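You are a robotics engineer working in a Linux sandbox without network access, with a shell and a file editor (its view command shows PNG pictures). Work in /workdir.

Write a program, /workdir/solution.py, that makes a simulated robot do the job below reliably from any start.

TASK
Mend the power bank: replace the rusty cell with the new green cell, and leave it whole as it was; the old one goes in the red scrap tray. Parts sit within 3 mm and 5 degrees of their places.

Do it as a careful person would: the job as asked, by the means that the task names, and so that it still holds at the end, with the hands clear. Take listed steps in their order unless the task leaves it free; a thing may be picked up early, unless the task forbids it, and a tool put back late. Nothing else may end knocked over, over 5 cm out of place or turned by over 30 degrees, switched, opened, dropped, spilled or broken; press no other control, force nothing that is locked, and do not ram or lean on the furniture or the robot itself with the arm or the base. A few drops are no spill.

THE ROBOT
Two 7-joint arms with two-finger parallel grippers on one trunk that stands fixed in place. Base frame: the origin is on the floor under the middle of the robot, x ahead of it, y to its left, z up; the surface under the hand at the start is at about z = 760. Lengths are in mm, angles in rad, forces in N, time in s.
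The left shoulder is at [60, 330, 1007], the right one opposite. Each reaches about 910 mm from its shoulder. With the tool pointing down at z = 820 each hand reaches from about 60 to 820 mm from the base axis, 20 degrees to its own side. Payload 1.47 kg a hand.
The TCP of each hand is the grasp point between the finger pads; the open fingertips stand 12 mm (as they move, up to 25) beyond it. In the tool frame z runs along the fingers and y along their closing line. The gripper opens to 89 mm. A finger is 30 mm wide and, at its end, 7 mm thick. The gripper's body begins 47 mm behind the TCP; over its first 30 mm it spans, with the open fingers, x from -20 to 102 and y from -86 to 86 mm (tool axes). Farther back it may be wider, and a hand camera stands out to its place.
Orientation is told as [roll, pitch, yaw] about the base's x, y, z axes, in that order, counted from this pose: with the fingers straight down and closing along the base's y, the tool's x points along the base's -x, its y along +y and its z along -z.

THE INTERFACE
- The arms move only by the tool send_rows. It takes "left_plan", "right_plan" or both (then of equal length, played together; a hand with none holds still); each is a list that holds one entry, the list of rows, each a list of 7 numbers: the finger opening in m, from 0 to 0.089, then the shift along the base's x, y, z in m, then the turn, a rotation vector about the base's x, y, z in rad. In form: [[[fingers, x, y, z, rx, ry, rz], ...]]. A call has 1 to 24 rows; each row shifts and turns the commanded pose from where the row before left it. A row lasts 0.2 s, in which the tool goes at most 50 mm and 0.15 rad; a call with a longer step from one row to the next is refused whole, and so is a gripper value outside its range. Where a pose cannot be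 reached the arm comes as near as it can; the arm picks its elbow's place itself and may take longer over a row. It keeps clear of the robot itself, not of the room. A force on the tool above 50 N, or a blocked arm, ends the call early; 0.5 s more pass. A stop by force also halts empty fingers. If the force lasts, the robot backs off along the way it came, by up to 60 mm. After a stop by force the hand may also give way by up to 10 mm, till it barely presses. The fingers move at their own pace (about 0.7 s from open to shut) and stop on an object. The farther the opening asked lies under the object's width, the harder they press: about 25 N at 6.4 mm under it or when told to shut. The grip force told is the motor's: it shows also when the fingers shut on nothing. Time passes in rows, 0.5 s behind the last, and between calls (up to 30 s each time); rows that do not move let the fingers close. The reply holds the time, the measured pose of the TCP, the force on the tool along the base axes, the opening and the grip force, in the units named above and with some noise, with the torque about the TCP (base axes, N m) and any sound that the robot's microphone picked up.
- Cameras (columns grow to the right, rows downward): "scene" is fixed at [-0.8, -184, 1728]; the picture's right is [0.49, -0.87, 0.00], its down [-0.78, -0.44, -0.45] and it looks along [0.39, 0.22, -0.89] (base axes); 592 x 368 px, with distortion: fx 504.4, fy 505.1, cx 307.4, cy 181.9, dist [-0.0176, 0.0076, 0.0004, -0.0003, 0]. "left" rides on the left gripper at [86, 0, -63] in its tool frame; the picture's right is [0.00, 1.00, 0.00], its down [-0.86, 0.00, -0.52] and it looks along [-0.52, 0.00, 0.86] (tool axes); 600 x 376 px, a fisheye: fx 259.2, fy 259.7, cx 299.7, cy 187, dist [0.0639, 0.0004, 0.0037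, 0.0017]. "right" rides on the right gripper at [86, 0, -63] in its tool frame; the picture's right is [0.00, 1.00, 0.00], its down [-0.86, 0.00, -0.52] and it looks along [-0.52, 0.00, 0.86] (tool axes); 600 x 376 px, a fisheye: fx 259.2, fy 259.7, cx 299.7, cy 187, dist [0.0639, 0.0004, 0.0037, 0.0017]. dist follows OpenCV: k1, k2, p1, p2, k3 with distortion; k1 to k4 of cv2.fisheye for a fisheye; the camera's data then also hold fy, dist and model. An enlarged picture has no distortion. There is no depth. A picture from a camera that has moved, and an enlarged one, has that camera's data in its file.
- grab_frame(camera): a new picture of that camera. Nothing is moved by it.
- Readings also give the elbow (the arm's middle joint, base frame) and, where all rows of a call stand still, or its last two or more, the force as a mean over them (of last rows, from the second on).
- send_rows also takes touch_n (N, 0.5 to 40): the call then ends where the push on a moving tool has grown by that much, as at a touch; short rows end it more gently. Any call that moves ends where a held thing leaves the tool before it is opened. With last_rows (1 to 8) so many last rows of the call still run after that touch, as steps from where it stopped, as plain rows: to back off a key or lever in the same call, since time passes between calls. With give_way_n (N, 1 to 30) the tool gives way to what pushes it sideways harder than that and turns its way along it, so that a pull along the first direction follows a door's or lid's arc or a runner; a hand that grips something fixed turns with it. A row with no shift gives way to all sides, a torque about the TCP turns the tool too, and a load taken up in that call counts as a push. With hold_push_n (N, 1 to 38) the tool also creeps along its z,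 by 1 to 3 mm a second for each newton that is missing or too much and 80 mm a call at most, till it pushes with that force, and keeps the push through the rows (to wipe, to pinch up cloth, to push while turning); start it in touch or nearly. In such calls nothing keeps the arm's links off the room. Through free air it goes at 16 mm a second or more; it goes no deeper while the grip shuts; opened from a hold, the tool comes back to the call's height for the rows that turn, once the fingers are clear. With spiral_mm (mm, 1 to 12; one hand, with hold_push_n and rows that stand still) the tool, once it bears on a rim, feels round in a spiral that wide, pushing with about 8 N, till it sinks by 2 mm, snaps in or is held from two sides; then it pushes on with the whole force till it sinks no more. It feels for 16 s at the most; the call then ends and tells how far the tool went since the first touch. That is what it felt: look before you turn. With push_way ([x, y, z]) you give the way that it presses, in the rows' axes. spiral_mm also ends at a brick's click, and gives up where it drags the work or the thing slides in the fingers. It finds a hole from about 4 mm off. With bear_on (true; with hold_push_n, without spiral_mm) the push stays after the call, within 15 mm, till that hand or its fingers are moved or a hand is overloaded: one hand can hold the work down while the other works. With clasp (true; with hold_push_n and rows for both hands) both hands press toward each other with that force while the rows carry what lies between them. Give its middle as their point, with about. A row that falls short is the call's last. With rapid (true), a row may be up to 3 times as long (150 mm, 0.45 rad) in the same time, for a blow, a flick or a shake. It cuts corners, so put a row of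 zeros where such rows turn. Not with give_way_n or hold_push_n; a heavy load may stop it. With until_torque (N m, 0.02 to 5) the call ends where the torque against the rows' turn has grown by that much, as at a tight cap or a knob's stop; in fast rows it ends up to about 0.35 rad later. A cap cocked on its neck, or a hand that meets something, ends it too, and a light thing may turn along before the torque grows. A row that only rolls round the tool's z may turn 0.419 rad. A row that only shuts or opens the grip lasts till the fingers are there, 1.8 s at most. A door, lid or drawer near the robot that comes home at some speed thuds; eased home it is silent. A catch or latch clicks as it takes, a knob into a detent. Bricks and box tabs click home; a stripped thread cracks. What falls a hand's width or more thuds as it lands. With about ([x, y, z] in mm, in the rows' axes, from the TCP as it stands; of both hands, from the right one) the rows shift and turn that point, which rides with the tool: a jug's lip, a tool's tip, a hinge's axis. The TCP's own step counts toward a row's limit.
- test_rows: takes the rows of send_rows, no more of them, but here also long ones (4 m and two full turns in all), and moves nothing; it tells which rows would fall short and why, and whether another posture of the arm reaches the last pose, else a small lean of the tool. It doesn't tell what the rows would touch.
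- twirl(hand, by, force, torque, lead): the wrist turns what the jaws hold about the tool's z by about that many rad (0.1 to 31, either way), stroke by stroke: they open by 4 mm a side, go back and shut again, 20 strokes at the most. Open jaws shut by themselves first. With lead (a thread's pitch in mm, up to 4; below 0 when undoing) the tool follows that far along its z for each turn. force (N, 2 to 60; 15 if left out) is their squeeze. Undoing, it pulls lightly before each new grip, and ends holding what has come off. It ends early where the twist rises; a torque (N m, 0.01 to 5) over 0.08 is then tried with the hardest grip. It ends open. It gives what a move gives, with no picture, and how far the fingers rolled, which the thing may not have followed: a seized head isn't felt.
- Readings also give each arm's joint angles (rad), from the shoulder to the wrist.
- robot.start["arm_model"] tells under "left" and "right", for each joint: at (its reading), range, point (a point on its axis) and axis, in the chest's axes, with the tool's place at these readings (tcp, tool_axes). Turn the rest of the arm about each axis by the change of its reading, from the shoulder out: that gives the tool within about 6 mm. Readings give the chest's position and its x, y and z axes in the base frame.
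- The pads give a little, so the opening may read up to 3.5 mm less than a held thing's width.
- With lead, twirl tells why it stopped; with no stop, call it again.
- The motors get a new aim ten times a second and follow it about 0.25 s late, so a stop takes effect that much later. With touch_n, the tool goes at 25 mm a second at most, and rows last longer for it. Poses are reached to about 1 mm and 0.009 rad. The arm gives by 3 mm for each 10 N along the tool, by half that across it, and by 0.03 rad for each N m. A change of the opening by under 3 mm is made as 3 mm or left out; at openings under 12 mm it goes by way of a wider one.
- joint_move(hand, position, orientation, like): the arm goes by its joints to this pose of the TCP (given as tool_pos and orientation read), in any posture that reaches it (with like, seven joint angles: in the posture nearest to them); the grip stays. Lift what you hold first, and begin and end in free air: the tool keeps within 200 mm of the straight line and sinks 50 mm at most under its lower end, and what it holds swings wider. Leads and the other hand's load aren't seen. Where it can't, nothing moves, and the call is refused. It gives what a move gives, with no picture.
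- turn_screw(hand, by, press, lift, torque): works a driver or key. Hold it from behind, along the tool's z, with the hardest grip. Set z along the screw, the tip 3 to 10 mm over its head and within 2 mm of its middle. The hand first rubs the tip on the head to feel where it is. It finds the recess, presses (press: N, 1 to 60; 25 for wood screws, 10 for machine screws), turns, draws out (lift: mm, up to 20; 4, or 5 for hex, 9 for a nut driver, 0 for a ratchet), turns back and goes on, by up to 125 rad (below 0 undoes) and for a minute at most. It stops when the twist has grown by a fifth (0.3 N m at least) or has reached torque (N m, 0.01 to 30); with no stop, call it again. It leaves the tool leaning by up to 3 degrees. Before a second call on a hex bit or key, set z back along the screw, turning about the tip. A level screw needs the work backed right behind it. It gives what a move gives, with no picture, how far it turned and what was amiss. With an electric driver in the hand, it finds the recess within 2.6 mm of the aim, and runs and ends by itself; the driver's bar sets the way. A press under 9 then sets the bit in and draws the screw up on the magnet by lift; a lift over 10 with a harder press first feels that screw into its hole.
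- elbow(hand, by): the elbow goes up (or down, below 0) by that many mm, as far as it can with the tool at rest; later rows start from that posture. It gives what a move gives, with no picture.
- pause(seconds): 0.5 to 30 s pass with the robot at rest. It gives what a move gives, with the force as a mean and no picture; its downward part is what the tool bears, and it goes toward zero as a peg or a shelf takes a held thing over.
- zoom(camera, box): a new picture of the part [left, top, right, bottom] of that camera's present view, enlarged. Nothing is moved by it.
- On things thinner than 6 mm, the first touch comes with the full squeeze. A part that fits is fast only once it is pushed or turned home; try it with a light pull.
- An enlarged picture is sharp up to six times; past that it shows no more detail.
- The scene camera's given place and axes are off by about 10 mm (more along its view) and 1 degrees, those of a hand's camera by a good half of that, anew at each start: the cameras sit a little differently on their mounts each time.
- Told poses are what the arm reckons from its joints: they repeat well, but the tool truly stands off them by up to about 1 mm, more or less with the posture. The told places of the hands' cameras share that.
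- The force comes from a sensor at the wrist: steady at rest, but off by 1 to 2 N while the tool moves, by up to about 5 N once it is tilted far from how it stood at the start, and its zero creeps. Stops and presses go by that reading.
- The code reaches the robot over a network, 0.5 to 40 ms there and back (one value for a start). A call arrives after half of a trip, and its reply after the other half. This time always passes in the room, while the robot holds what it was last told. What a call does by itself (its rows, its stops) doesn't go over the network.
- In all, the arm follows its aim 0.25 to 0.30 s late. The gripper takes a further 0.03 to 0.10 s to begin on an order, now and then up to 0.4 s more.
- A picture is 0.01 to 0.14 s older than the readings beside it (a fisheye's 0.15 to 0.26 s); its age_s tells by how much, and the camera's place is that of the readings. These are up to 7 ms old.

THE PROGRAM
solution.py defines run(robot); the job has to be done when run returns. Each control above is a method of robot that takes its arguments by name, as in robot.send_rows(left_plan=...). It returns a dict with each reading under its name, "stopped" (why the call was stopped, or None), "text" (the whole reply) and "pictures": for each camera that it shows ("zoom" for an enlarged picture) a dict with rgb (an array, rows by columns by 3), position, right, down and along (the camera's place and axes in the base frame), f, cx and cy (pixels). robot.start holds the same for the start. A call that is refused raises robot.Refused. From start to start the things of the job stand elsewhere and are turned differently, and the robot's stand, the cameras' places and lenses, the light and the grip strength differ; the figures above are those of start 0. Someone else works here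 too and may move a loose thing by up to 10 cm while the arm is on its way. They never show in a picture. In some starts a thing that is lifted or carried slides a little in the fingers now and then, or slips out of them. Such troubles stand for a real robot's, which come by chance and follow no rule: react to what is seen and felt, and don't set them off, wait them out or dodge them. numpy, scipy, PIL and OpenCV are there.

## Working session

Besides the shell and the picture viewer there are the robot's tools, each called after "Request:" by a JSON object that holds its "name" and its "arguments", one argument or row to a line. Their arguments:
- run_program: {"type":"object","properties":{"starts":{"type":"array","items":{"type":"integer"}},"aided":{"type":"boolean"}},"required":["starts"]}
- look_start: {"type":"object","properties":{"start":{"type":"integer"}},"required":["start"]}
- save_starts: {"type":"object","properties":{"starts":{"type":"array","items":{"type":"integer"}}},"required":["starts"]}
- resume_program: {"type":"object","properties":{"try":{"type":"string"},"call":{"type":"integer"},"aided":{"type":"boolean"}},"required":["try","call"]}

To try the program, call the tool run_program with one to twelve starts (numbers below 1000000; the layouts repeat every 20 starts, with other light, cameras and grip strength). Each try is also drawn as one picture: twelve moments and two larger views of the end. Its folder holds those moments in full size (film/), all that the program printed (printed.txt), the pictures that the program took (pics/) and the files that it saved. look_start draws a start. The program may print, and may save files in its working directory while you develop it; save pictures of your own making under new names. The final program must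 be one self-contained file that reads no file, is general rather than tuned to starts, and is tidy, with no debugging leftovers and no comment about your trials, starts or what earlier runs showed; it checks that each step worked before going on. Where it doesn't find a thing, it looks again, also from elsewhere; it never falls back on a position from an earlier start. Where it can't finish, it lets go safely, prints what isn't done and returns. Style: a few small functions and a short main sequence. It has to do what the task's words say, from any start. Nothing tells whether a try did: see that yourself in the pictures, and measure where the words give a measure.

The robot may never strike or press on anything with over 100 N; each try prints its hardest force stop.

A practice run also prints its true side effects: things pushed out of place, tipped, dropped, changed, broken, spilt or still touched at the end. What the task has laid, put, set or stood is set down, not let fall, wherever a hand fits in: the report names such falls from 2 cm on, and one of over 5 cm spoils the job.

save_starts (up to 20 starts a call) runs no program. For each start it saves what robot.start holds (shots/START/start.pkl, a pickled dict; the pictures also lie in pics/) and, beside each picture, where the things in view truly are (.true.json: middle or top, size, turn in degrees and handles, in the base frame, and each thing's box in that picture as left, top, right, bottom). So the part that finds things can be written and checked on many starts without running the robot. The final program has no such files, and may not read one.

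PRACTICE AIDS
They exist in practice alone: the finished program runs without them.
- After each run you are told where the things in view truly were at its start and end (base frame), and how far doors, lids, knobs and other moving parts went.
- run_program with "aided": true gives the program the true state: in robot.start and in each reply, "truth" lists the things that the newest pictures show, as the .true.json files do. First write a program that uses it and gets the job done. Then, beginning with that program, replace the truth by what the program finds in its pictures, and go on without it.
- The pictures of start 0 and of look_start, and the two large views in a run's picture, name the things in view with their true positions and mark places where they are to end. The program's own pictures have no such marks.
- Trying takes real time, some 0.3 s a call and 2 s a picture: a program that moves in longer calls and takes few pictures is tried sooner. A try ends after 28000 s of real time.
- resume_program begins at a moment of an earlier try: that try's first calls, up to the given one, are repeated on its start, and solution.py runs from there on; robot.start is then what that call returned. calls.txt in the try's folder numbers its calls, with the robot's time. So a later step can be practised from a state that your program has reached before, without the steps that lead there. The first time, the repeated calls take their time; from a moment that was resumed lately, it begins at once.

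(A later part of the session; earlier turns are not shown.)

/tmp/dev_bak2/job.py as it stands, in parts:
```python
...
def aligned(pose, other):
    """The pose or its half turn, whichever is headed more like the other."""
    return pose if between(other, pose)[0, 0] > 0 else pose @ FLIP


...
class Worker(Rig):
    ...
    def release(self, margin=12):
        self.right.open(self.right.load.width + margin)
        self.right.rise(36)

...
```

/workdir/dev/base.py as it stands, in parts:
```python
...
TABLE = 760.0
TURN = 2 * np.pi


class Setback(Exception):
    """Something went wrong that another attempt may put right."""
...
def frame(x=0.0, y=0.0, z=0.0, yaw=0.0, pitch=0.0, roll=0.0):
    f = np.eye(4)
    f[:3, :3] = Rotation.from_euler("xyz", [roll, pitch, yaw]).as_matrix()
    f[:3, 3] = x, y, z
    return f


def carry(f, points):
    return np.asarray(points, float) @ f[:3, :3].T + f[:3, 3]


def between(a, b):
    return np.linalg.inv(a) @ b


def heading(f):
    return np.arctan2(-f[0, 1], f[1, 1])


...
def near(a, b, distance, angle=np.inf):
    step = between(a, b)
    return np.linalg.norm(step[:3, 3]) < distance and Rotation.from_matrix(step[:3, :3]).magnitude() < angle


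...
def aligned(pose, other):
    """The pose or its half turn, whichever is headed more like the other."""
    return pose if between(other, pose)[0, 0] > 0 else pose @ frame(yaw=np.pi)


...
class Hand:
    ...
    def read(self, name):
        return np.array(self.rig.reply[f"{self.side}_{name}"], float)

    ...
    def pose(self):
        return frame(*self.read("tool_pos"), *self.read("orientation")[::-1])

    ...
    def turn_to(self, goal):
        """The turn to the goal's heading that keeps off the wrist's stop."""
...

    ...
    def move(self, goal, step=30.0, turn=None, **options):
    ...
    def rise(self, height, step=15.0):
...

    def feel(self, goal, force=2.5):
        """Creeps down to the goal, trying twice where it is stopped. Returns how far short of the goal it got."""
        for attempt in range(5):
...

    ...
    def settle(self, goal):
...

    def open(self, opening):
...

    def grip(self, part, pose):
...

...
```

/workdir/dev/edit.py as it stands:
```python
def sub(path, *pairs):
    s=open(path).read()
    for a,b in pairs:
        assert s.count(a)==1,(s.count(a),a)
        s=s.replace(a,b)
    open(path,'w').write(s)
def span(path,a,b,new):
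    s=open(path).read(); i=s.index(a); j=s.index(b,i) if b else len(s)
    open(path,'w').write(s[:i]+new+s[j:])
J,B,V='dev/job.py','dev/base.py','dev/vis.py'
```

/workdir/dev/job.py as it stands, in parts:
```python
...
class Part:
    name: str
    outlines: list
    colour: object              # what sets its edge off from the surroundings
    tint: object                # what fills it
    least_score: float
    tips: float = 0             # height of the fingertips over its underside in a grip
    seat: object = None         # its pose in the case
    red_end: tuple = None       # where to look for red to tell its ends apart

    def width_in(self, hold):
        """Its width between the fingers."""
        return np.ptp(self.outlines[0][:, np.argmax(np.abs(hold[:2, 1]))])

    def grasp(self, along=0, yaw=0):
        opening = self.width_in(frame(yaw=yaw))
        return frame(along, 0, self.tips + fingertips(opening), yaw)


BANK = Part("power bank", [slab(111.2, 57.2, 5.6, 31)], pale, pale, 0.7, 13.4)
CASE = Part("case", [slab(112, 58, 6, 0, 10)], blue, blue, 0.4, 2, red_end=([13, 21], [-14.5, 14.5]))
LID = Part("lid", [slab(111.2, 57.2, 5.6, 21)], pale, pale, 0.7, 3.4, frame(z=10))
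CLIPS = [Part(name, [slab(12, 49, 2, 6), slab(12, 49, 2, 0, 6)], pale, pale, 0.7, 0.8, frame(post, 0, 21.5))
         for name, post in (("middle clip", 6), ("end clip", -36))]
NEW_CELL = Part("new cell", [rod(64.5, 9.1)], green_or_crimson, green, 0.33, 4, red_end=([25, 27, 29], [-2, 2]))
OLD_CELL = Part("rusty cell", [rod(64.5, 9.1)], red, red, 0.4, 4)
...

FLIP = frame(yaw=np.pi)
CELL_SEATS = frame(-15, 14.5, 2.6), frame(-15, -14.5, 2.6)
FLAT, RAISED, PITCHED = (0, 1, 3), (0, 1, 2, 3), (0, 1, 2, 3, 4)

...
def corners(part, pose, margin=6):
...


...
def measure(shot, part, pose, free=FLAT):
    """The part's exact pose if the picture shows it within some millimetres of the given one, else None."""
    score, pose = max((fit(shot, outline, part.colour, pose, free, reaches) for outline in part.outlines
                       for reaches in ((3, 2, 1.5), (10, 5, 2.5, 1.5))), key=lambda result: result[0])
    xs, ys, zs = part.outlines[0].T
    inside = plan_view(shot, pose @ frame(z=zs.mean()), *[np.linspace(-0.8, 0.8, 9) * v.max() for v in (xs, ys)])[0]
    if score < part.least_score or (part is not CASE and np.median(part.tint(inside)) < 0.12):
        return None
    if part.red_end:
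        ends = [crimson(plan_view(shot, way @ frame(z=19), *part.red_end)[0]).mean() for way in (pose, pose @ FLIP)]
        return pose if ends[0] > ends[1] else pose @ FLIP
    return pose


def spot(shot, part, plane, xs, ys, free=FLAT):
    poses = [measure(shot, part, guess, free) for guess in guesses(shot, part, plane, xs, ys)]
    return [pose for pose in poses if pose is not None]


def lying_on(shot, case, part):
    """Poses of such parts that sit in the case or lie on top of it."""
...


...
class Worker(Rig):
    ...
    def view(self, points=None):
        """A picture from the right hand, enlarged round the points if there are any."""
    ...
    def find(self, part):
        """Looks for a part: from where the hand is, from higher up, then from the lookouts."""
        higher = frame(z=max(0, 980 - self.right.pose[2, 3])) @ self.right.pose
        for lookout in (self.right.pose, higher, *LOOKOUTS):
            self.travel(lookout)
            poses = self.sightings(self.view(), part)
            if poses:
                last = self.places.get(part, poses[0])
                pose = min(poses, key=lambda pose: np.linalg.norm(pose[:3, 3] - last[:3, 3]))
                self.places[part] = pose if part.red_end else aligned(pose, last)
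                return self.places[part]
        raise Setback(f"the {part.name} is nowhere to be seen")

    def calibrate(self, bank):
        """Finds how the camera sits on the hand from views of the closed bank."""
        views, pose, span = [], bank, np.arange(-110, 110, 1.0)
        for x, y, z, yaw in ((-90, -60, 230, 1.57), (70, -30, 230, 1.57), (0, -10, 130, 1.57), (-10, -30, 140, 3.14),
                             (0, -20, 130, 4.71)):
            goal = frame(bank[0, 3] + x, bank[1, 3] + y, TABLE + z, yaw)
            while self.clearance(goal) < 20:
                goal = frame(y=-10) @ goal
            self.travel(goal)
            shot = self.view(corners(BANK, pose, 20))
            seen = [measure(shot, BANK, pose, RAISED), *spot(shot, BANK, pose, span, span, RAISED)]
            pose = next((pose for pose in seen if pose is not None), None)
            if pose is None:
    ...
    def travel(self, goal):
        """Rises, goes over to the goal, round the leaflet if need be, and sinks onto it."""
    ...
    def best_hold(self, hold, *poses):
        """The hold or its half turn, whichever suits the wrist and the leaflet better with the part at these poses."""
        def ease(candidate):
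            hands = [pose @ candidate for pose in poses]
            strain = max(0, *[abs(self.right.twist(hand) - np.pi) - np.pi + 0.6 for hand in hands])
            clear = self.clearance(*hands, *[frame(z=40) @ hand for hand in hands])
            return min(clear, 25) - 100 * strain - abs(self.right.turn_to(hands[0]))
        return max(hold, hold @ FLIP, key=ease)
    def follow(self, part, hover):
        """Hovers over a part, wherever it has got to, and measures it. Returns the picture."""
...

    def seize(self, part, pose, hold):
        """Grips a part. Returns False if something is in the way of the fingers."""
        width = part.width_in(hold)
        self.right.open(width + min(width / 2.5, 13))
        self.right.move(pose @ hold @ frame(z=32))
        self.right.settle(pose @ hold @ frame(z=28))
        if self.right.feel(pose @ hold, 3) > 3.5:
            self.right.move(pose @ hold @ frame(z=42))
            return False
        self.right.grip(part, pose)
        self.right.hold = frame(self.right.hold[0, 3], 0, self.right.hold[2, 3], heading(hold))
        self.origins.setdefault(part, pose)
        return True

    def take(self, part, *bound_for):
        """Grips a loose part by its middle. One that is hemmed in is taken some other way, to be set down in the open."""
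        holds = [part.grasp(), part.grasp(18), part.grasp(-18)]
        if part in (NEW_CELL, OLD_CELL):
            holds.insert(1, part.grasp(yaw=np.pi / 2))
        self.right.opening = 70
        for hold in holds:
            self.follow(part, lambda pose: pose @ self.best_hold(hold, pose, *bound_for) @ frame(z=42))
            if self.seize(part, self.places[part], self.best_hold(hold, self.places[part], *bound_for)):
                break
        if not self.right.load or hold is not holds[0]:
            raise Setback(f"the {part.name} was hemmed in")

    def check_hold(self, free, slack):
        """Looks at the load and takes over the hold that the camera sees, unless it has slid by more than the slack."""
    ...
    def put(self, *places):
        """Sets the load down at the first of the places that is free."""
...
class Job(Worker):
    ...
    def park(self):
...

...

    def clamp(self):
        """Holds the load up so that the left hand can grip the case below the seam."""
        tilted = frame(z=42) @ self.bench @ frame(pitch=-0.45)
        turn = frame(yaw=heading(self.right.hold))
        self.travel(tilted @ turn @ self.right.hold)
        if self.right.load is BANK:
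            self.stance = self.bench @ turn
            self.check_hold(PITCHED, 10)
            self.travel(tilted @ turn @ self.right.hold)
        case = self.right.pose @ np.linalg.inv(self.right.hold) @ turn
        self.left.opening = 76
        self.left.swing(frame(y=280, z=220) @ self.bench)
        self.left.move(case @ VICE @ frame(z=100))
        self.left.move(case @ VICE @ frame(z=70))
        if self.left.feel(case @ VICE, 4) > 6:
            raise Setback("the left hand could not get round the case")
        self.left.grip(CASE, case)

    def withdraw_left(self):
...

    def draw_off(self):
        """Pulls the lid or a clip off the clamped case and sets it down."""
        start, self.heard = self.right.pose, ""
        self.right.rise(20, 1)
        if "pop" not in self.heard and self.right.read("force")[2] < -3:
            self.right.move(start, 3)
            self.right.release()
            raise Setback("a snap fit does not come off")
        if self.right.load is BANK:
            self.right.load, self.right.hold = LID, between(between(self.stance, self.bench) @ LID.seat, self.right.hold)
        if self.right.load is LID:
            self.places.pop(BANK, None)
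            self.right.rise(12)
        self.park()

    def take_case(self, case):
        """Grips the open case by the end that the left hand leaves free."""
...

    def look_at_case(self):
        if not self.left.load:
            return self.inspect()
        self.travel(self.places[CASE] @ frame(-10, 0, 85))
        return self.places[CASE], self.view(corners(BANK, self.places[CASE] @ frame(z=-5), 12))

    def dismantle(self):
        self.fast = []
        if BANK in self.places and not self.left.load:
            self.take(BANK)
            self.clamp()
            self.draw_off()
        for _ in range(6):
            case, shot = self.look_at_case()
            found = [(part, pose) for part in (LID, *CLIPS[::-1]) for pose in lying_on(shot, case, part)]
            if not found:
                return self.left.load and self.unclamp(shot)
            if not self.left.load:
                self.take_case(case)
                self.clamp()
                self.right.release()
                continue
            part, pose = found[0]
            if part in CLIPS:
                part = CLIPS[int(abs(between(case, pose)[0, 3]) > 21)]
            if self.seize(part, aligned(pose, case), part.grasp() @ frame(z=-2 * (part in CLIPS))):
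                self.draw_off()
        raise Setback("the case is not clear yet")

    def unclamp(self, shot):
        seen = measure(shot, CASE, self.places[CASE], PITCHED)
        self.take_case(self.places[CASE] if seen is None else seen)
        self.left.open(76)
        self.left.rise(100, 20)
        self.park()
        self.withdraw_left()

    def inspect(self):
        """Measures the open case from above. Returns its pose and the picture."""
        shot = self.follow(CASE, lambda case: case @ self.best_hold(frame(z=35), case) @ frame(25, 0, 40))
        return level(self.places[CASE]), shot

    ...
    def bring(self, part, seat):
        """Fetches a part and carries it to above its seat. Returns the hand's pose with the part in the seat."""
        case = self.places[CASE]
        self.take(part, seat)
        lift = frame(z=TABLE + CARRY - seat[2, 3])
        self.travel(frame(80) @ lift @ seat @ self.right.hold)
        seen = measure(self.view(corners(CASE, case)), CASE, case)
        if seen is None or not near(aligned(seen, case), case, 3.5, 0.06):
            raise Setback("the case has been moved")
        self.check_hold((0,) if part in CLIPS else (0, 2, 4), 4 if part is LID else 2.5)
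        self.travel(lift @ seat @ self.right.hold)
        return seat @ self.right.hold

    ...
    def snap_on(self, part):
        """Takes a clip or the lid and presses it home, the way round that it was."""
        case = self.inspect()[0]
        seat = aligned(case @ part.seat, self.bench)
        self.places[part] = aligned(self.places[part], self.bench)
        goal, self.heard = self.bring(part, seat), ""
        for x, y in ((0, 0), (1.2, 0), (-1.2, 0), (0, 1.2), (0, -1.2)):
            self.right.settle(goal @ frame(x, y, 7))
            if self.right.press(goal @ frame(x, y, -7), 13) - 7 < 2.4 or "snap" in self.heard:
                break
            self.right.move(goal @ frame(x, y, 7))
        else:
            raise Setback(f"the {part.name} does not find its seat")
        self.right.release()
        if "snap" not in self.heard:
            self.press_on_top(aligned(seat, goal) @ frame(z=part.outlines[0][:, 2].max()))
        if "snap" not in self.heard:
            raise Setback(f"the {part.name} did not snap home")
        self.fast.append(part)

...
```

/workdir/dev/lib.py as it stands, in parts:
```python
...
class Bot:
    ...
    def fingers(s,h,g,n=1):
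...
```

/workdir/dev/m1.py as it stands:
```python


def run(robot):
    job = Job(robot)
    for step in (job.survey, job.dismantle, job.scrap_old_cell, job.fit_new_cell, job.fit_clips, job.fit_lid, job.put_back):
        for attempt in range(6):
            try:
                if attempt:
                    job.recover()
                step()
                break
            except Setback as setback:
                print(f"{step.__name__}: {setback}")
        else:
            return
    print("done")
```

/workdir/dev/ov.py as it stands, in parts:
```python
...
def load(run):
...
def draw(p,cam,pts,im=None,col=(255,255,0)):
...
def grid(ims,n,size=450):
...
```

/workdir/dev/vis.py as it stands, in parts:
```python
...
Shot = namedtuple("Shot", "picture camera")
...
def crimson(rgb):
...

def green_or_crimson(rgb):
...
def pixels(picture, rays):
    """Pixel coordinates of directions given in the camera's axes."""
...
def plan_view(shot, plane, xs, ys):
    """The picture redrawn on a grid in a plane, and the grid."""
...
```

View /workdir/pics/m.png

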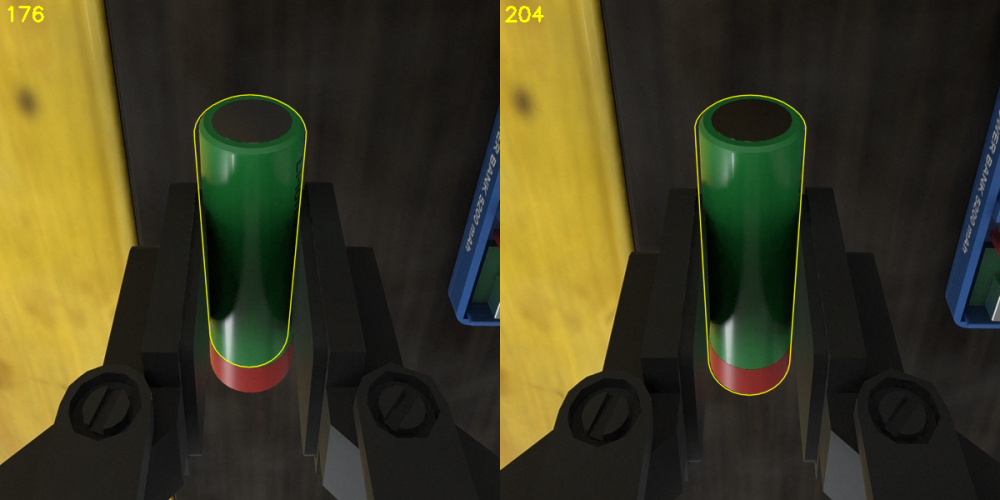

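```bash
cd /workdir && sed -n '/^#6[0-9] /,/^#128 /p' runs/022_start19/log.txt | grep -v -E "measure|travel|lower" | cut -c1-230 | head -32; cat > /tmp/t.py <<'E'
import sys,glob; sys.argv=['x']
exec(open('dev/ov.py').read().split("if __name__")[0])
ims=[]
for run in ('runs/022_start4','runs/022_start15','runs/021_start14'):
    S=load(run); L=open(run+'/log.txt').read()
    ms=[m for m in re.finditer(r'#(\d+) measure \[new cell \(([-\d.]+) ([-\d.]+) 760.0 y([-\d.]+).*-> \(([-\d.]+) ([-\d.]+) 760.0 y([-\d.]+).*',L) if int(m[1])>100]
    m=ms[0]; print(m[0]); p,cam,h=S[int(m[1])]
    ims.append(draw(p,cam,carry(frame(float(m[5]),float(m[6]),760,np.radians(float(m[7]))),NEW_CELL.outlines[0])))
    c=green_or_crimson(p['rgb'].astype(np.float32)); ims.append(np.dstack([(c*220).clip(0,255).astype(np.uint8)]*3))
grid(ims,6,260)
E
python3 /tmp/t.py
```

```text
#63 feel [(473.1 -318.5 772.8 y90.1 p-0.3)] -> 12.8 r(473.3 -318.1 785.6 y90.0 p-0.3) F[0.  0.  0.4] op58.0/27.6
#65 draw_off [] -> None 
#69 truth case [473 -164 814] 90/25; green [452 140 769] -14/135; green [459 -178 806] 90/26; clip [473 -201 809] 90/25; clip [473 -163 827] 90/25; lid [474 -318 770] 90/0; rusty [487 -178 806] 90/25
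#74 feel [(473.0 -209.5 826.6 y90.1 p-25.1) 3] -> -0.7 r(473.5 -208.9 826.2 y90.1 p-25.1) F[-0.1  0.  -0.2] op62.0/0.0
#75 grip [end clip (472.9 -200.4 807.1 y90.1 p-25.1)] -> None r(473.1 -209.2 826.4 y90.1 p-25.1) F[-0.5 -0.1  0.3] op48.7/27.3
#75 seize [end clip (472.9 -200.4 807.1 y90.1 p-25.1) (0.0 0.0 21.5 y-0.0 p-0.0)] -> True (0.2 0.0 21.2 y-0.0 p-0.0) clear 266
#79 draw_off [] RAISED a snap fit does not come off
#79 dismantle [] RAISED a snap fit does not come off
#80 recover [] -> None 
#84 truth case [473 -162 814] 91/14; green [452 140 769] -14/135; green [459 -177 809] 91/17; clip [473 -200 817] 91/14; clip [473 -159 827] 91/14; lid [474 -318 770] 90/0; rusty [487 -177 809] 91/15
#88 feel [(472.9 -207.8 834.2 y89.2 p-25.1) 3] -> -0.5 r(472.5 -207.4 833.9 y89.4 p-24.9) F[-0.3  0.  -0.1] op60.8/0.0
#89 grip [end clip (472.9 -198.7 814.8 y89.2 p-25.1)] -> None r(472.8 -207.5 834.0 y89.4 p-24.9) F[ 0.2 -0.3 -0.2] op49.3/27.4
#89 seize [end clip (472.9 -198.7 814.8 y89.2 p-25.1) (0.0 0.0 21.5 y-0.0 p-0.0)] -> True (0.2 0.0 21.2 y-0.0 p-0.0) clear 264
#93 draw_off [] RAISED a snap fit does not come off
#93 dismantle [] RAISED a snap fit does not come off
#94 recover [] -> None 
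#98 truth case [473 -161 814] 90/5; green [452 140 769] -14/135; green [459 -177 811] 90/10; clip [473 -198 823] 90/5; clip [473 -156 826] 90/5; lid [474 -318 770] 90/0; rusty [487 -176 812] 90/9
#105 feel [(472.9 -165.4 842.9 y92.0 p-25.1) 3] -> -1.2 r(473.0 -164.9 841.8 y91.9 p-25.0) F[ 0.  -0.2 -0.7] op60.8/0.0
#106 grip [middle clip (472.9 -156.3 823.4 y92.0 p-25.1)] -> None r(472.8 -165.2 842.6 y91.9 p-25.0) F[-0.3  0.3 -0.3] op49.3/27.7
#106 seize [middle clip (472.9 -156.3 823.4 y92.0 p-25.1) (0.0 0.0 21.5 y-0.0 p-0.0)] -> True (0.0 0.0 21.2 y-0.0 p-0.0) clear 221
#107 reply 178.6 ['heard: pop'] [473.4, -173.7, 861.3]
#111 feel [(568.0 -278.5 769.2 y90.0 p-0.0)] -> 13.8 r(568.7 -278.2 783.0 y90.0 p-0.0) F[-0.2  0.1  0.1] op49.3/27.8
#113 draw_off [] -> None 
#117 truth case [473 -161 814] 91/7; green [452 140 769] -14/135; green [459 -177 811] 91/11; clip [473 -198 821] 91/7; lid [474 -318 770] 90/0; rusty [487 -177 811] 91/11
#124 feel [(471.2 -199.2 833.4 y90.0 p-25.1) 3] -> 0.6 r(471.9 -199.0 834.2 y90.1 p-25.0) F[-0.3 -0.1 -0.1] op60.8/0.0
#125 grip [end clip (471.1 -190.1 813.9 y90.0 p-25.1)] -> None r(472.0 -198.7 834.5 y89.8 p-24.9) F[ 1.6 -1.6 -0.3] op48.7/27.5
#125 seize [end clip (471.1 -190.1 813.9 y90.0 p-25.1) (0.0 0.0 21.5 y-0.0 p-0.0)] -> True (0.9 0.0 22.3 y-0.0 p-0.0) clear 256
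#126 reply 211.2 ['heard: pop'] [471.4, -206.9, 852.1]
#160 measure [new cell (700.0 -96.8 760.0 y31.7 p-0.0)] 3 -> (700.8 -99.0 760.0 y32.0 p-0.0) 0.49 0.51
#167 measure [new cell (496.3 -141.8 760.0 y25.2 p-0.0)] 3 -> (497.5 -139.3 760.0 y25.0 p-0.0) 0.61 0.61
#147 measure [new cell (319.8 195.5 760.0 y-33.9 p-0.0)] 3 -> (324.2 194.3 760.0 y-39.5 p-0.0) 0.25 0.40
```

View /workdir/pics/m.png

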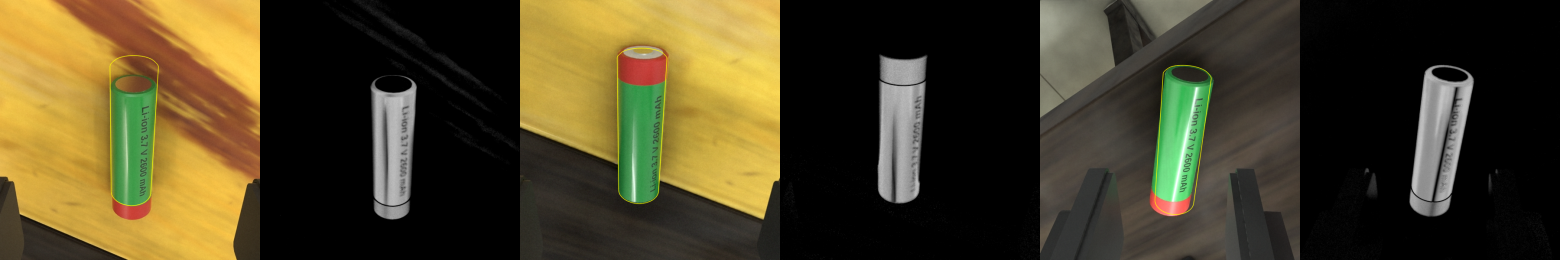

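```bash
cd /workdir && cat > /tmp/t.py <<'E'
import sys,glob; sys.argv=['x']
exec(open('dev/ov.py').read().split("if __name__")[0])
ims=[]
for run,(x,y,yaw) in (('runs/022_start19',(581,-99,-75)),('runs/022_start15',(346.5,-157.5,-65))):
    S=load(run); ks=sorted(S)[3:10]; print(ks)
    for k in ks[:5]+ks[6:]:
        p,cam,h=S[k]; im=p['rgb'].copy()
        uv=pixels(p,carry(between(cam,frame(x,y,760,np.radians(yaw))),[[45,0,31]]))[0]
        cv2.circle(im,(int(uv[0]),int(uv[1])),10,(255,0,0),-1); ims.append(im)
grid(ims,6,270)
E
python3 /tmp/t.py
```

```text
[16, 19, 23, 27, 31, 35, 39]
[17, 20, 24, 28, 32, 36, 40]
```

View /workdir/pics/m.png

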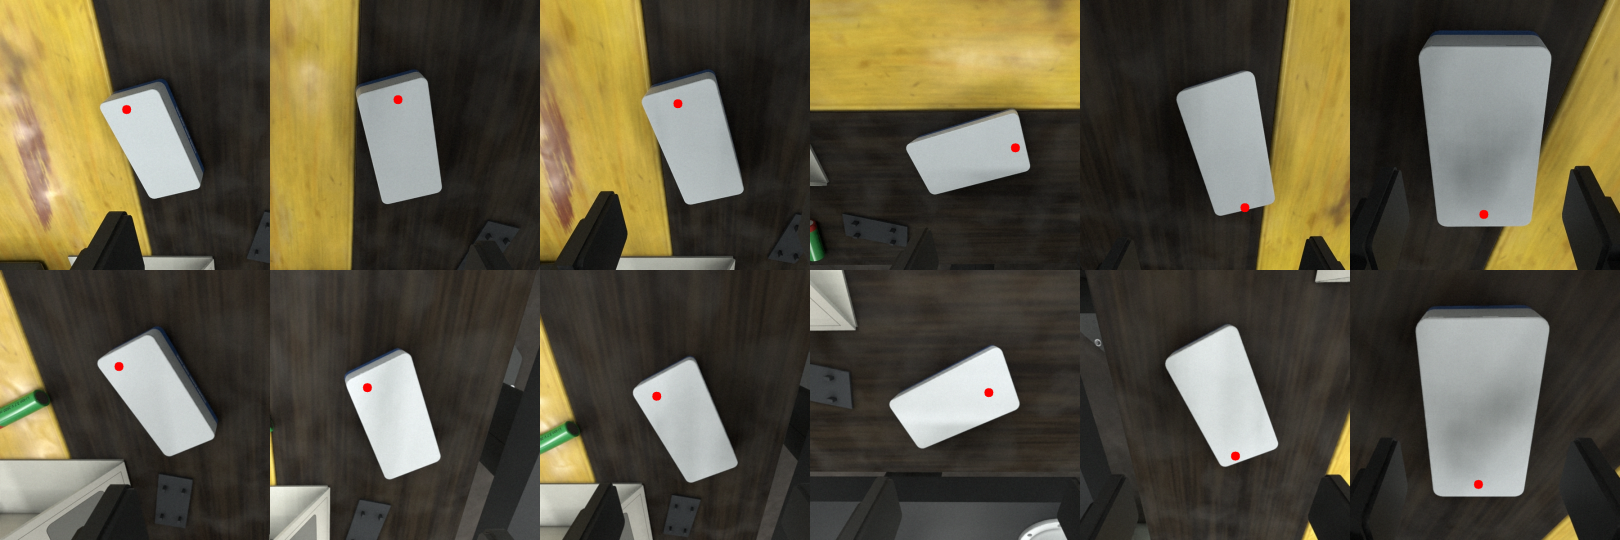

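```bash
cd /workdir && cat > /tmp/t.py <<'E'
import sys,glob; sys.argv=['x']
exec(open('dev/ov.py').read().split("if __name__")[0])
ims=[]
for run in ('runs/021_start18','runs/022_start2','runs/022_start19'):
    S=load(run); L=open(run+'/log.txt').read()
    n=int(re.search(r'#(\d+) inhand new',L)[1]); ims.append(S[n][0]['rgb'])
grid(ims,3,480)
E
python3 /tmp/t.py; python3 - <<'E'
import json,glob
print([ [round(t['yaw']) if 'yaw' in t else t for t in json.load(open(glob.glob(f'/workdir/shots/{s}/pics/*scene.true.json')[0])) if t['name'].endswith('case') or t['name'].endswith('bank lid')][:1] for s in range(20)])
E
```

```text
Traceback (most recent call last):
  File "<stdin>", line 2, in <module>
TypeError: string indices must be integers, not 'str'
```

View /workdir/pics/m.png

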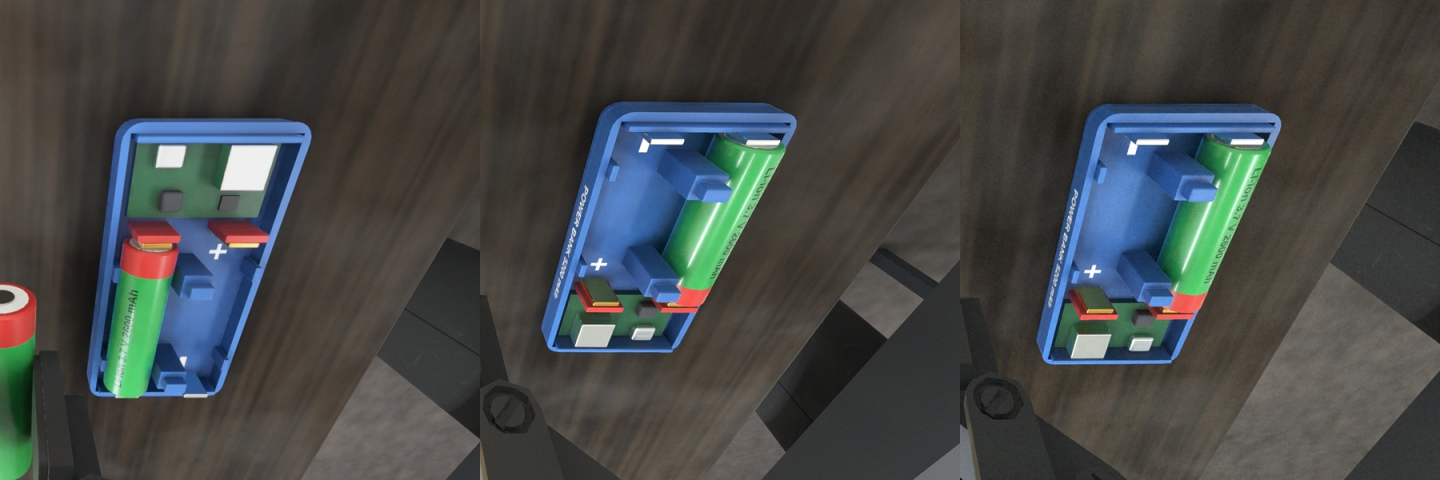

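```bash
cd /workdir && python3 - <<'E'
import json,glob
out=[]
for s in range(20):
    for f in sorted(glob.glob(f'/workdir/shots/{s}/**/*.true.json',recursive=True)):
        d=json.load(open(f)); d=d if isinstance(d,list) else next(v for v in d.values() if isinstance(v,list))
        t=[t for t in d if 'power bank' in t.get('name','')]
        if t: out.append(round(t[0].get('yaw',t[0].get('turn')))); break
print(out)
E
cat > /tmp/t.py <<'E'
import sys,glob; sys.argv=['x']
exec(open('dev/ov.py').read().split("if __name__")[0])
def collar(shot,pose):
    xs=np.arange(8,42,0.2); best=[]
    for way in (pose,pose@FLIP):
        rgb=np.hstack([plan_view(shot,way@frame(z=9.1+9.1*np.cos(a)),xs,[9.1*np.sin(a)])[0] for a in np.linspace(-0.7,0.7,7)])
        g,r=[np.convolve(c(rgb).clip(0,0.4).mean(1),np.ones(20),'valid') for c in (green,crimson)]
        sc=np.minimum(g[:-20],r[20:])+g[:-20]+r[20:]; best.append((sc.max(),xs[sc.argmax()+20]-0.1))
    return best
for run in sorted(glob.glob('runs/02[012]_*')):
    S=load(run); L=open(run+'/log.txt').read(); out=[]
    for m in re.finditer(r'#(\d+) measure \[new cell \([-\d.]+ [-\d.]+ 760.0 .*-> \(([-\d.]+) ([-\d.]+) 760.0 y([-\d.]+).* ([\d.]+) ([\d.]+)',L):
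        p,cam,h=S[int(m[1])]; b=collar(Shot(p,cam),frame(float(m[2]),float(m[3]),760,np.radians(float(m[4]))))
        out.append(f"{max(m[5],m[6])}:{b[0][0]:.0f}/{b[1][0]:.0f}@{max(b)[1]:.1f}")
    print(run[5:],' '.join(out[:6]))
E
python3 /tmp/t.py
```

```text
[-19, -114, -93, -42, -108, -42, -68, -143, -81, -88, -77, -135, -1, -170, -33, -65, -78, -150, -89, -75]
020_start0 0.82:8/8@18.1 0.74:5/6@24.9 0.77:10/8@23.7 0.50:5/4@11.9 0.87:23/8@22.9
020_start2 0.85:9/8@20.1 0.55:8/8@11.9 0.55:8/8@11.9 0.54:8/8@11.9 0.41:2/6@14.3
021_start14 0.92:11/8@25.9 0.40:21/8@23.7 0.86:22/8@23.9 0.86:22/8@23.7 0.88:22/8@23.5
021_start15 0.68:7/8@24.5 0.89:8/7@14.7 0.79:23/8@22.9 0.89:23/8@22.7 0.88:23/8@22.7 0.88:23/8@22.7
021_start18 0.88:14/8@22.1 0.61:23/8@22.7 0.81:23/8@22.9 0.99:23/7@22.7 0.99:23/7@22.7
021_start19 0.88:13/8@24.1 0.73:21/8@23.5 0.77:21/8@23.3 0.82:21/8@23.5 0.81:21/8@23.7
021_start2 0.86:8/8@23.3 0.54:8/8@11.9 0.51:8/8@11.9 0.56:8/8@11.9 0.50:5/4@11.9 0.84:23/8@23.7
021_start4 0.45:5/6@24.5 0.42:3/4@11.9 0.44:8/22@31.7 0.88:22/8@23.1
022_start15 0.51:7/8@24.9 0.74:8/8@11.9 0.33:2/6@11.9 0.61:23/8@24.1 0.89:23/8@22.7 0.88:23/8@22.7
022_start19 0.94:12/8@23.5 0.54:21/8@23.5 0.63:21/8@22.9 0.87:23/8@23.7 0.88:21/8@23.7 0.86:21/8@23.7
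022_start2 0.76:8/8@11.9 0.51:8/8@11.9 0.52:8/8@11.9 0.52:8/8@11.9 0.39:4/4@11.9 0.53:23/8@23.5
022_start4 0.51:8/8@24.3 0.51:8/22@31.5 0.86:22/8@23.5 0.87:21/8@23.5 0.89:21/8@23.5 0.88:21/8@23.5
```

```bash
cd /workdir && python3 - <<'E'
exec(open('dev/edit.py').read())
open(V,'a').write('''

def by_terminals(shot, case):
    """The case's pose, headed to the end that has the red terminals."""
    def redness(way):
        return crimson(plan_view(shot, way @ frame(z=19), [13, 21], [-14.5, 14.5])[0]).mean()
    return max(case, case @ FLIP, key=redness)


def by_collar(shot, cell):
    """A cell's pose, headed to its red end and placed by the line where the green ends."""
    xs, found = np.arange(8, 42, 0.2), []
    for way in (cell, cell @ FLIP):
        rgb = np.hstack([plan_view(shot, way @ frame(z=9.1 + 9.1 * np.cos(a)), xs, [9.1 * np.sin(a)])[0]
                         for a in np.linspace(-0.7, 0.7, 7)])
        sleeve, collar = [np.convolve(hue(rgb).clip(0, 0.4).mean(1), np.ones(20), "valid") for hue in (green, crimson)]
        match = sleeve[:-20] + collar[20:] + np.minimum(sleeve[:-20], collar[20:])
        found.append((match.max(), way @ frame((xs[match.argmax() + 20] - 23.3) * (match.max() > 12))))
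    return max(found, key=lambda result: result[0])[1]
''')
sub(B,("TURN = 2 * np.pi\n","TURN = 2 * np.pi\nFLIP = np.diag([-1.0, -1.0, 1.0, 1.0])\n"),("else pose @ frame(yaw=np.pi)","else pose @ FLIP"))
sub(J,("FLIP = frame(yaw=np.pi)\n",""),
("    red_end: tuple = None       # where to look for red to tell its ends apart\n","    ends: object = None         # what tells its ends apart\n"),
("red_end=([13, 21], [-14.5, 14.5])","ends=by_terminals"),("red_end=([25, 27, 29], [-2, 2])","ends=by_collar"),
("pose if part.red_end else aligned","pose if part.ends else aligned"),
("return min(clear, 25) - 100 * strain - abs(self.right.turn_to(hands[0]))","return min(clear, 25) - 100 * strain + np.sin(heading(hands[0])) - 0.02 * abs(self.right.turn_to(hands[0]))"),
("self.check_hold((0,) if part in CLIPS else (0, 2, 4), 4 if part is LID else 2.5)","self.check_hold(*((ALONG + (2, 4), 4) if part is LID else (ALONG, 1.8)))"),
("FLAT, RAISED, PITCHED = (0, 1, 3),","ALONG, FLAT, RAISED, PITCHED = (0,), (0, 1, 3),"),
("between(between(self.stance, self.bench) @ LID.seat, self.right.hold)","between(LID.seat, self.right.hold)"),
("""        seat = aligned(case @ part.seat, self.bench)
        self.places[part] = aligned(self.places[part], self.bench)
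""","""        seat = aligned(case @ part.seat, self.stance)
"""),
("""        for x, y, z, yaw in ((-90, -60, 230, 1.57), (70, -30, 230, 1.57), (0, -10, 130, 1.57), (-10, -30, 140, 3.14),
                             (0, -20, 130, 4.71)):""","""        for x, y, z, yaw in ((-90, -60, 230, 1.57), (70, -30, 230, 1.57), (0, -10, 130, 1.57), (-10, -30, 140, 3.14),
                             (0, -20, 130, 4.71)):"""))
span(J,"    if part.red_end:","def spot","""    return part.ends(shot, pose) if part.ends else pose


""")
span(J,"    def look_at_case","    def inspect",'''    def look_at_case(self):
        """The open case's pose and a picture of it, whether it lies on the table or is clamped."""
        if not self.left.load:
            return self.inspect()
        case = self.places[CASE]
        self.travel(case @ frame(-10, 0, 85))
        shot = self.view(corners(BANK, case @ frame(z=-5), 12))
        seen = measure(shot, CASE, case, PITCHED)
        if seen is not None and not near(aligned(seen, case), case, 4, 0.1):
            case = aligned(seen, case)
            self.left.hold = between(case, self.left.pose)
        return case, shot

    def dismantle(self):
        self.fast = []
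        if BANK in self.places and not self.left.load:
            self.take(BANK)
            self.clamp()
            self.draw_off()
        for _ in range(8):
            case, shot = self.look_at_case()
            found = [(part, pose) for part in (LID, *CLIPS[::-1]) for pose in lying_on(shot, case, part)]
            if not found:
                return self.left.load and self.unclamp(case, self.bench)
            part, pose = found[0]
            along = between(case, pose)[0, 3]
            if not self.left.load:
                self.take_case(case)
                self.clamp()
                self.right.release()
            elif part in CLIPS and -39 < along < -33:
                self.unclamp(case, self.bench @ FLIP)
            else:
                part = CLIPS[int(abs(along) > 21)] if part in CLIPS else part
                if self.seize(part, aligned(pose, case), part.grasp() @ frame(z=-2 * (part in CLIPS))):
                    self.draw_off()
        raise Setback("the case is not clear yet")

    def unclamp(self, case, place):
        self.take_case(case)
        self.left.open(76)
        self.left.rise(100, 20)
        self.withdraw_left()
        self.put(place)

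''')
E
sed -n '/def draw_off/,/def take_case/p' dev/job.py
```

```text
    def draw_off(self):
        """Pulls the lid or a clip off the clamped case and sets it down."""
        start, self.heard = self.right.pose, ""
        self.right.rise(20, 1)
        if "pop" not in self.heard and self.right.read("force")[2] < -3:
            self.right.move(start, 3)
            self.right.release()
            raise Setback("a snap fit does not come off")
        if self.right.load is BANK:
            self.right.load, self.right.hold = LID, between(LID.seat, self.right.hold)
        if self.right.load is LID:
            self.places.pop(BANK, None)
            self.right.rise(12)
        self.park()

    def take_case(self, case):
```

```bash
cd /workdir && python3 - <<'E'
exec(open('dev/edit.py').read())
span(J,"    def seize(","    def take(",'''    def seize(self, part, pose, hand):
        """Grips a part with the hand at the given pose. Returns False if something is in the way of the fingers."""
        hold = between(pose, hand)
        width = part.width_in(hold)
        self.right.open(width + min(width / 2.5, 13))
        self.right.move(hand @ frame(z=32))
        self.right.settle(hand @ frame(z=28))
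        if self.right.feel(hand, 3) > 3.5:
            self.right.move(hand @ frame(z=42))
            return False
        self.right.grip(part, pose)
        self.right.hold = frame(self.right.hold[0, 3], 0, self.right.hold[2, 3], heading(hold))
        self.origins.setdefault(part, pose)
        return True

''')
sub(J,("""            self.follow(part, lambda pose: pose @ self.best_hold(hold, pose, *bound_for) @ frame(z=42))
            if self.seize(part, self.places[part], self.best_hold(hold, self.places[part], *bound_for)):
""","""            self.follow(part, lambda pose: pose @ self.best_hold(hold, pose, *bound_for) @ frame(z=42))
            pose = self.places[part]
            if self.seize(part, pose, pose @ self.best_hold(hold, pose, *bound_for)):
"""))
span(J,"    def clamp(self)","        self.left.opening = 76",'''    def clamp(self):
        """Holds the load up, end on to the left hand, which then grips the case below the seam."""
        part, turn = self.right.load, frame(yaw=heading(self.right.hold))
        tilted = frame(z=42) @ self.bench @ frame(pitch=-0.45)
        self.stance = self.bench @ turn @ (frame() if part is BANK else between(self.places[CASE], self.stance))
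        self.travel(tilted @ turn @ self.right.hold)
        if part is BANK:
            self.check_hold(PITCHED, 10)
            self.travel(tilted @ turn @ self.right.hold)
        case = self.right.pose @ np.linalg.inv(self.right.hold) @ turn
''')
span(J,"    def take_case(","    def look_at_case",'''    def take_case(self, case):
        """Grips the open case by the end that it is headed away from."""
        if not self.seize(CASE, case, case @ CASE.grasp(-30)):
            raise Setback("something is in the way round the case")

''')
span(J,"        for _ in range(8):\n            case, shot = self.look_at_case()","    def inspect",'''        for _ in range(8):
            case, shot = self.look_at_case()
            found = [(part, pose) for part in (LID, *CLIPS[::-1]) for pose in lying_on(shot, case, part)]
            if not found:
                return self.left.load and self.unclamp(case)
            part, pose = found[0]
            along = between(case, pose)[0, 3]
            if not self.left.load:
                self.travel(case @ FLIP @ CASE.grasp(-30) @ frame(z=50))
                self.take_case(case @ FLIP)
                self.clamp()
                self.right.release()
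            elif part in CLIPS and -39 < along < -33:
                self.unclamp(case)      # too far from the left hand's grip to be pulled: turn the case round
            else:
                part = CLIPS[int(abs(along) > 21)] if part in CLIPS else part
                hand = aligned(pose, case) @ part.grasp() @ frame(z=-2 * (part in CLIPS))
                if self.seize(part, aligned(pose, self.stance), hand):
                    self.draw_off()
        raise Setback("the case is not clear yet")

    def unclamp(self, case):
        self.take_case(case)
        self.left.open(76)
        self.left.rise(100, 20)
        self.park()
        self.withdraw_left()

''')
E
dev/mk.sh dev/base.py dev/vis.py dev/job.py dev/m1.py dev/log.py; python3 -c "import solution"; rm -f log.txt; python3 dev/tcell.py | cut -c1-150
```

```text
020_start0 161:0.76 -0.3,0.1,-0
020_start2 35:0.76 -5.3,10.5,2
021_start14 35:0.96 -1.4,-0.6,4 | 147:0.47 1.5,-0.1,2 | 176:0.86 -0.1,1.0,0 | 202:0.86 -0.7,-0.3,-0 | 221:0.87 -0.0,1.4,1
021_start15 179:0.57 -0.5,-0.9,0 | 207:0.88 0.3,-0.9,-0 | 223:0.87 2.7,-4.7,-0 | 248:0.88 0.2,-2.0,-0
021_start18 35:0.68 1.8,2.7,6 | 158:0.67 0.8,-0.2,1 | 197:0.66 -6.3,1.6,1 | 233:0.79 0.3,1.1,-0 | 268:0.78 0.5,1.0,-0
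021_start19 35:0.95 -0.1,0.7,5 | 159:0.78 -0.2,0.1,1 | 172:0.81 -0.1,-0.0,1 | 184:0.82 0.3,0.2,1 | 199:0.83 0.1,-0.0,0
021_start2 35:0.72 -1.8,2.9,1 | 156:0.86 0.4,0.1,1 | 185:0.86 -1.7,-0.2,-0 | 210:0.87 -1.5,1.8,0 | 238:0.86 0.8,0.9,0
021_start4 35:0.37 6.2,4.3,-2 | 149:0.57 -0.3,-1.1,-2 | 179:0.86 0.6,-0.4,1
```

Request:
{"name": "run_program", "arguments": {
  "starts": [4,12,13,19,14,18],
  "aided": true
}}

```text
start 4: the program ran to its end; ended at 409 s after 327 calls; force stops 0; side effects: none; picture: runs/023_start4/film.png
truly, at the start (base frame, mm): power bank case middle [513.0, -93.0, 773.0], turned -108.0 degrees; green cell middle [694.0, -102.0, 769.0], turned -147.0 degrees; power bank lid middle [513.0, -93.0, 780.0], turned -108.0 degrees; red scrap tray top [477.0, 269.0, 764.0], turned -93.0 degrees; cell rest middle [448.0, 118.0, 766.0], turned -105.0 degrees; red scrap tray middle [477.0, 269.0, 772.0], turned -93.0 degrees; leaflet middle [644.0, 233.0, 893.0], turned -89.0 degrees; suction cup middle [800.0, -110.0, 781.0], turned 90.0 degrees
truly, at the end (base frame, mm): power bank case middle [513.0, -93.0, 773.0], turned -108.0 degrees; green cell middle [504.0, -74.0, 772.0], turned -108.0 degrees; power bank lid middle [513.0, -93.0, 780.0], turned -108.0 degrees; rusty cell middle [477.0, 251.0, 773.0], turned -94.0 degrees; red scrap tray top [478.0, 270.0, 764.0], turned -93.0 degrees; cell rest middle [448.0, 118.0, 766.0], turned -105.0 degrees; suction cup middle [800.0, -110.0, 781.0], turned 90.0 degrees; leaflet middle [644.0, 233.0, 893.0], turned -89.0 degrees; red scrap tray middle [478.0, 270.0, 772.0], turned -93.0 degrees; warming plate middle [835.0, 150.0, 794.0], turned 90.0 degrees
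truly, parts that move: screwdriver swivel cap turns from 0 (shut) to 360 (open) degrees: -0 at the start, -0 to -0 on the way, -0 at the end
done

start 12: the program ran to its end; ended at 376 s after 302 calls; force stops 0; side effects: none; picture: runs/023_start12/film.png
truly, at the start (base frame, mm): power bank case middle [506.0, -261.0, 773.0], turned -1.0 degrees; green cell middle [502.0, -164.0, 769.0], turned -61.0 degrees; power bank lid middle [506.0, -261.0, 780.0], turned -1.0 degrees; red scrap tray top [413.0, 139.0, 764.0], turned -99.0 degrees; leaflet middle [591.0, 144.0, 893.0], turned -92.0 degrees; cell rest middle [436.0, -55.0, 766.0], turned -112.0 degrees; red scrap tray middle [413.0, 139.0, 772.0], turned -99.0 degrees; warming plate middle [785.0, 50.0, 794.0], turned 90.0 degrees
truly, at the end (base frame, mm): power bank case middle [506.0, -262.0, 773.0], turned -1.0 degrees; green cell middle [491.0, -276.0, 772.0], turned -1.0 degrees; power bank lid middle [506.0, -262.0, 780.0], turned -1.0 degrees; rusty cell middle [412.0, 126.0, 773.0], turned -99.0 degrees; red scrap tray top [414.0, 139.0, 764.0], turned -99.0 degrees; cell rest middle [436.0, -55.0, 766.0], turned -112.0 degrees; suction cup middle [750.0, -210.0, 781.0], turned 90.0 degrees; leaflet middle [591.0, 144.0, 893.0], turned -92.0 degrees; red scrap tray middle [414.0, 139.0, 772.0], turned -99.0 degrees; warming plate middle [785.0, 50.0, 794.0], turned 90.0 degrees
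truly, parts that move: screwdriver swivel cap turns from 0 (shut) to 360 (open) degrees: -0 at the start, -0 to -0 on the way, -0 at the end
done

start 13: the program ran to its end; ended at 489 s after 345 calls; force stops 0; side effects: none; picture: runs/023_start13/film.png
truly, at the start (base frame, mm): power bank case middle [470.0, -209.0, 773.0], turned -170.0 degrees; green cell middle [384.0, -55.0, 769.0], turned -167.0 degrees; power bank lid middle [470.0, -209.0, 780.0], turned -170.0 degrees; red scrap tray top [372.0, 217.0, 764.0], turned -83.0 degrees; leaflet middle [543.0, 197.0, 893.0], turned -88.0 degrees; cell rest middle [387.0, 58.0, 766.0], turned -112.0 degrees; red scrap tray middle [372.0, 217.0, 772.0], turned -83.0 degrees; warming plate middle [735.0, 100.0, 794.0], turned 90.0 degrees; suction cup middle [700.0, -160.0, 781.0], turned 90.0 degrees
truly, at the end (base frame, mm): power bank case middle [470.0, -209.0, 773.0], turned 10.0 degrees; green cell middle [458.0, -225.0, 772.0], turned 10.0 degrees; power bank lid middle [470.0, -209.0, 780.0], turned -170.0 degrees; rusty cell middle [373.0, 204.0, 773.0], turned -84.0 degrees; red scrap tray top [372.0, 218.0, 764.0], turned -83.0 degrees; suction cup middle [700.0, -160.0, 781.0], turned 90.0 degrees; cell rest middle [387.0, 58.0, 766.0], turned -112.0 degrees; leaflet middle [543.0, 197.0, 893.0], turned -88.0 degrees; red scrap tray middle [372.0, 218.0, 772.0], turned -83.0 degrees
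truly, parts that move: screwdriver swivel cap turns from 0 (shut) to 360 (open) degrees: -0 at the start, -0 to -0 on the way, -0 at the end
done

start 19: the program ran to its end; ended at 557 s after 500 calls; force stops 0; side effects: none; picture: runs/023_start19/film.png
truly, at the start (base frame, mm): power bank case middle [581.0, -99.0, 773.0], turned -75.0 degrees; green cell middle [452.0, 140.0, 769.0], turned -14.0 degrees; power bank lid middle [581.0, -99.0, 780.0], turned -75.0 degrees; red scrap tray top [463.0, 226.0, 764.0], turned -82.0 degrees; cell rest middle [465.0, 48.0, 766.0], turned -106.0 degrees; red scrap tray middle [463.0, 226.0, 772.0], turned -82.0 degrees; leaflet middle [638.0, 290.0, 893.0], turned -91.0 degrees
truly, at the end (base frame, mm): power bank case middle [489.0, -154.0, 773.0], turned -91.0 degrees; green cell middle [475.0, -140.0, 772.0], turned -91.0 degrees; green cell middle [504.0, -139.0, 772.0], turned -91.0 degrees; cell clip middle [543.0, -211.0, 763.0], turned -97.0 degrees; cell clip middle [489.0, -160.0, 785.0], turned -91.0 degrees; power bank lid middle [475.0, -317.0, 770.0], turned -89.0 degrees; red scrap tray top [463.0, 226.0, 764.0], turned -82.0 degrees; cell rest middle [465.0, 48.0, 766.0], turned -106.0 degrees; suction cup middle [800.0, -60.0, 781.0], turned 90.0 degrees
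truly, parts that move: screwdriver swivel cap turns from 0 (shut) to 360 (open) degrees: -0 at the start, -0 to -0 on the way, -0 at the end
fit_new_cell: the new cell was hemmed in
fit_clips: the end clip is not between the fingers
fit_clips: the end clip was hemmed in
fit_clips: the end clip was hemmed in
fit_clips: the end clip was hemmed in
fit_clips: the end clip was hemmed in
fit_clips: the end clip was hemmed in

start 14: the program ran to its end; ended at 364 s after 299 calls; force stops 0; side effects: none; picture: runs/023_start14/film.png
truly, at the start (base frame, mm): power bank case middle [423.0, -14.0, 773.0], turned -33.0 degrees; green cell middle [323.0, 194.0, 769.0], turned -42.0 degrees; power bank lid middle [423.0, -14.0, 780.0], turned -33.0 degrees; red scrap tray top [375.0, 313.0, 764.0], turned -100.0 degrees; leaflet middle [554.0, 290.0, 893.0], turned -90.0 degrees; cell rest middle [414.0, 112.0, 766.0], turned -87.0 degrees; red scrap tray middle [375.0, 313.0, 772.0], turned -100.0 degrees; warming plate middle [735.0, 200.0, 794.0], turned 90.0 degrees; suction cup middle [700.0, -60.0, 781.0], turned 90.0 degrees
truly, at the end (base frame, mm): power bank case middle [423.0, -14.0, 773.0], turned -33.0 degrees; green cell middle [402.0, -18.0, 772.0], turned -33.0 degrees; power bank lid middle [423.0, -14.0, 780.0], turned -32.0 degrees; rusty cell middle [373.0, 294.0, 773.0], turned -100.0 degrees; red scrap tray top [375.0, 313.0, 764.0], turned -100.0 degrees; cell rest middle [414.0, 112.0, 766.0], turned -87.0 degrees; leaflet middle [554.0, 290.0, 893.0], turned -90.0 degrees; red scrap tray middle [375.0, 313.0, 772.0], turned -100.0 degrees
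truly, parts that move: screwdriver swivel cap turns from 0 (shut) to 360 (open) degrees: -0 at the start, -0 to -0 on the way, -0 at the end
done

start 18: the program ran to its end; ended at 388 s after 303 calls; force stops 0; side effects: none; picture: runs/023_start18/film.png
truly, at the start (base frame, mm): power bank case middle [599.0, -92.0, 773.0], turned -89.0 degrees; green cell middle [497.0, 122.0, 769.0], turned 143.0 degrees; power bank lid middle [599.0, -92.0, 780.0], turned -89.0 degrees; red scrap tray top [487.0, 275.0, 764.0], turned -101.0 degrees; cell rest middle [481.0, 40.0, 766.0], turned -112.0 degrees; leaflet middle [654.0, 240.0, 893.0], turned -90.0 degrees; red scrap tray middle [487.0, 275.0, 772.0], turned -101.0 degrees; suction cup middle [800.0, -110.0, 781.0], turned 90.0 degrees
truly, at the end (base frame, mm): power bank case middle [600.0, -92.0, 773.0], turned -89.0 degrees; green cell middle [585.0, -78.0, 772.0], turned -89.0 degrees; power bank lid middle [600.0, -92.0, 780.0], turned -89.0 degrees; rusty cell middle [486.0, 256.0, 773.0], turned -102.0 degrees; red scrap tray top [487.0, 275.0, 764.0], turned -101.0 degrees; cell rest middle [481.0, 40.0, 766.0], turned -112.0 degrees; suction cup middle [800.0, -110.0, 781.0], turned 90.0 degrees; leaflet middle [654.0, 240.0, 893.0], turned -90.0 degrees; warming plate middle [835.0, 150.0, 794.0], turned 90.0 degrees; red scrap tray middle [487.0, 275.0, 772.0], turned -101.0 degrees; magnifying glass middle [995.0, 60.0, 769.0], turned 98.0 degrees
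truly, parts that move: screwdriver swivel cap turns from 0 (shut) to 360 (open) degrees: -0 at the start, -0 to -0 on the way, -0 at the end
done
```

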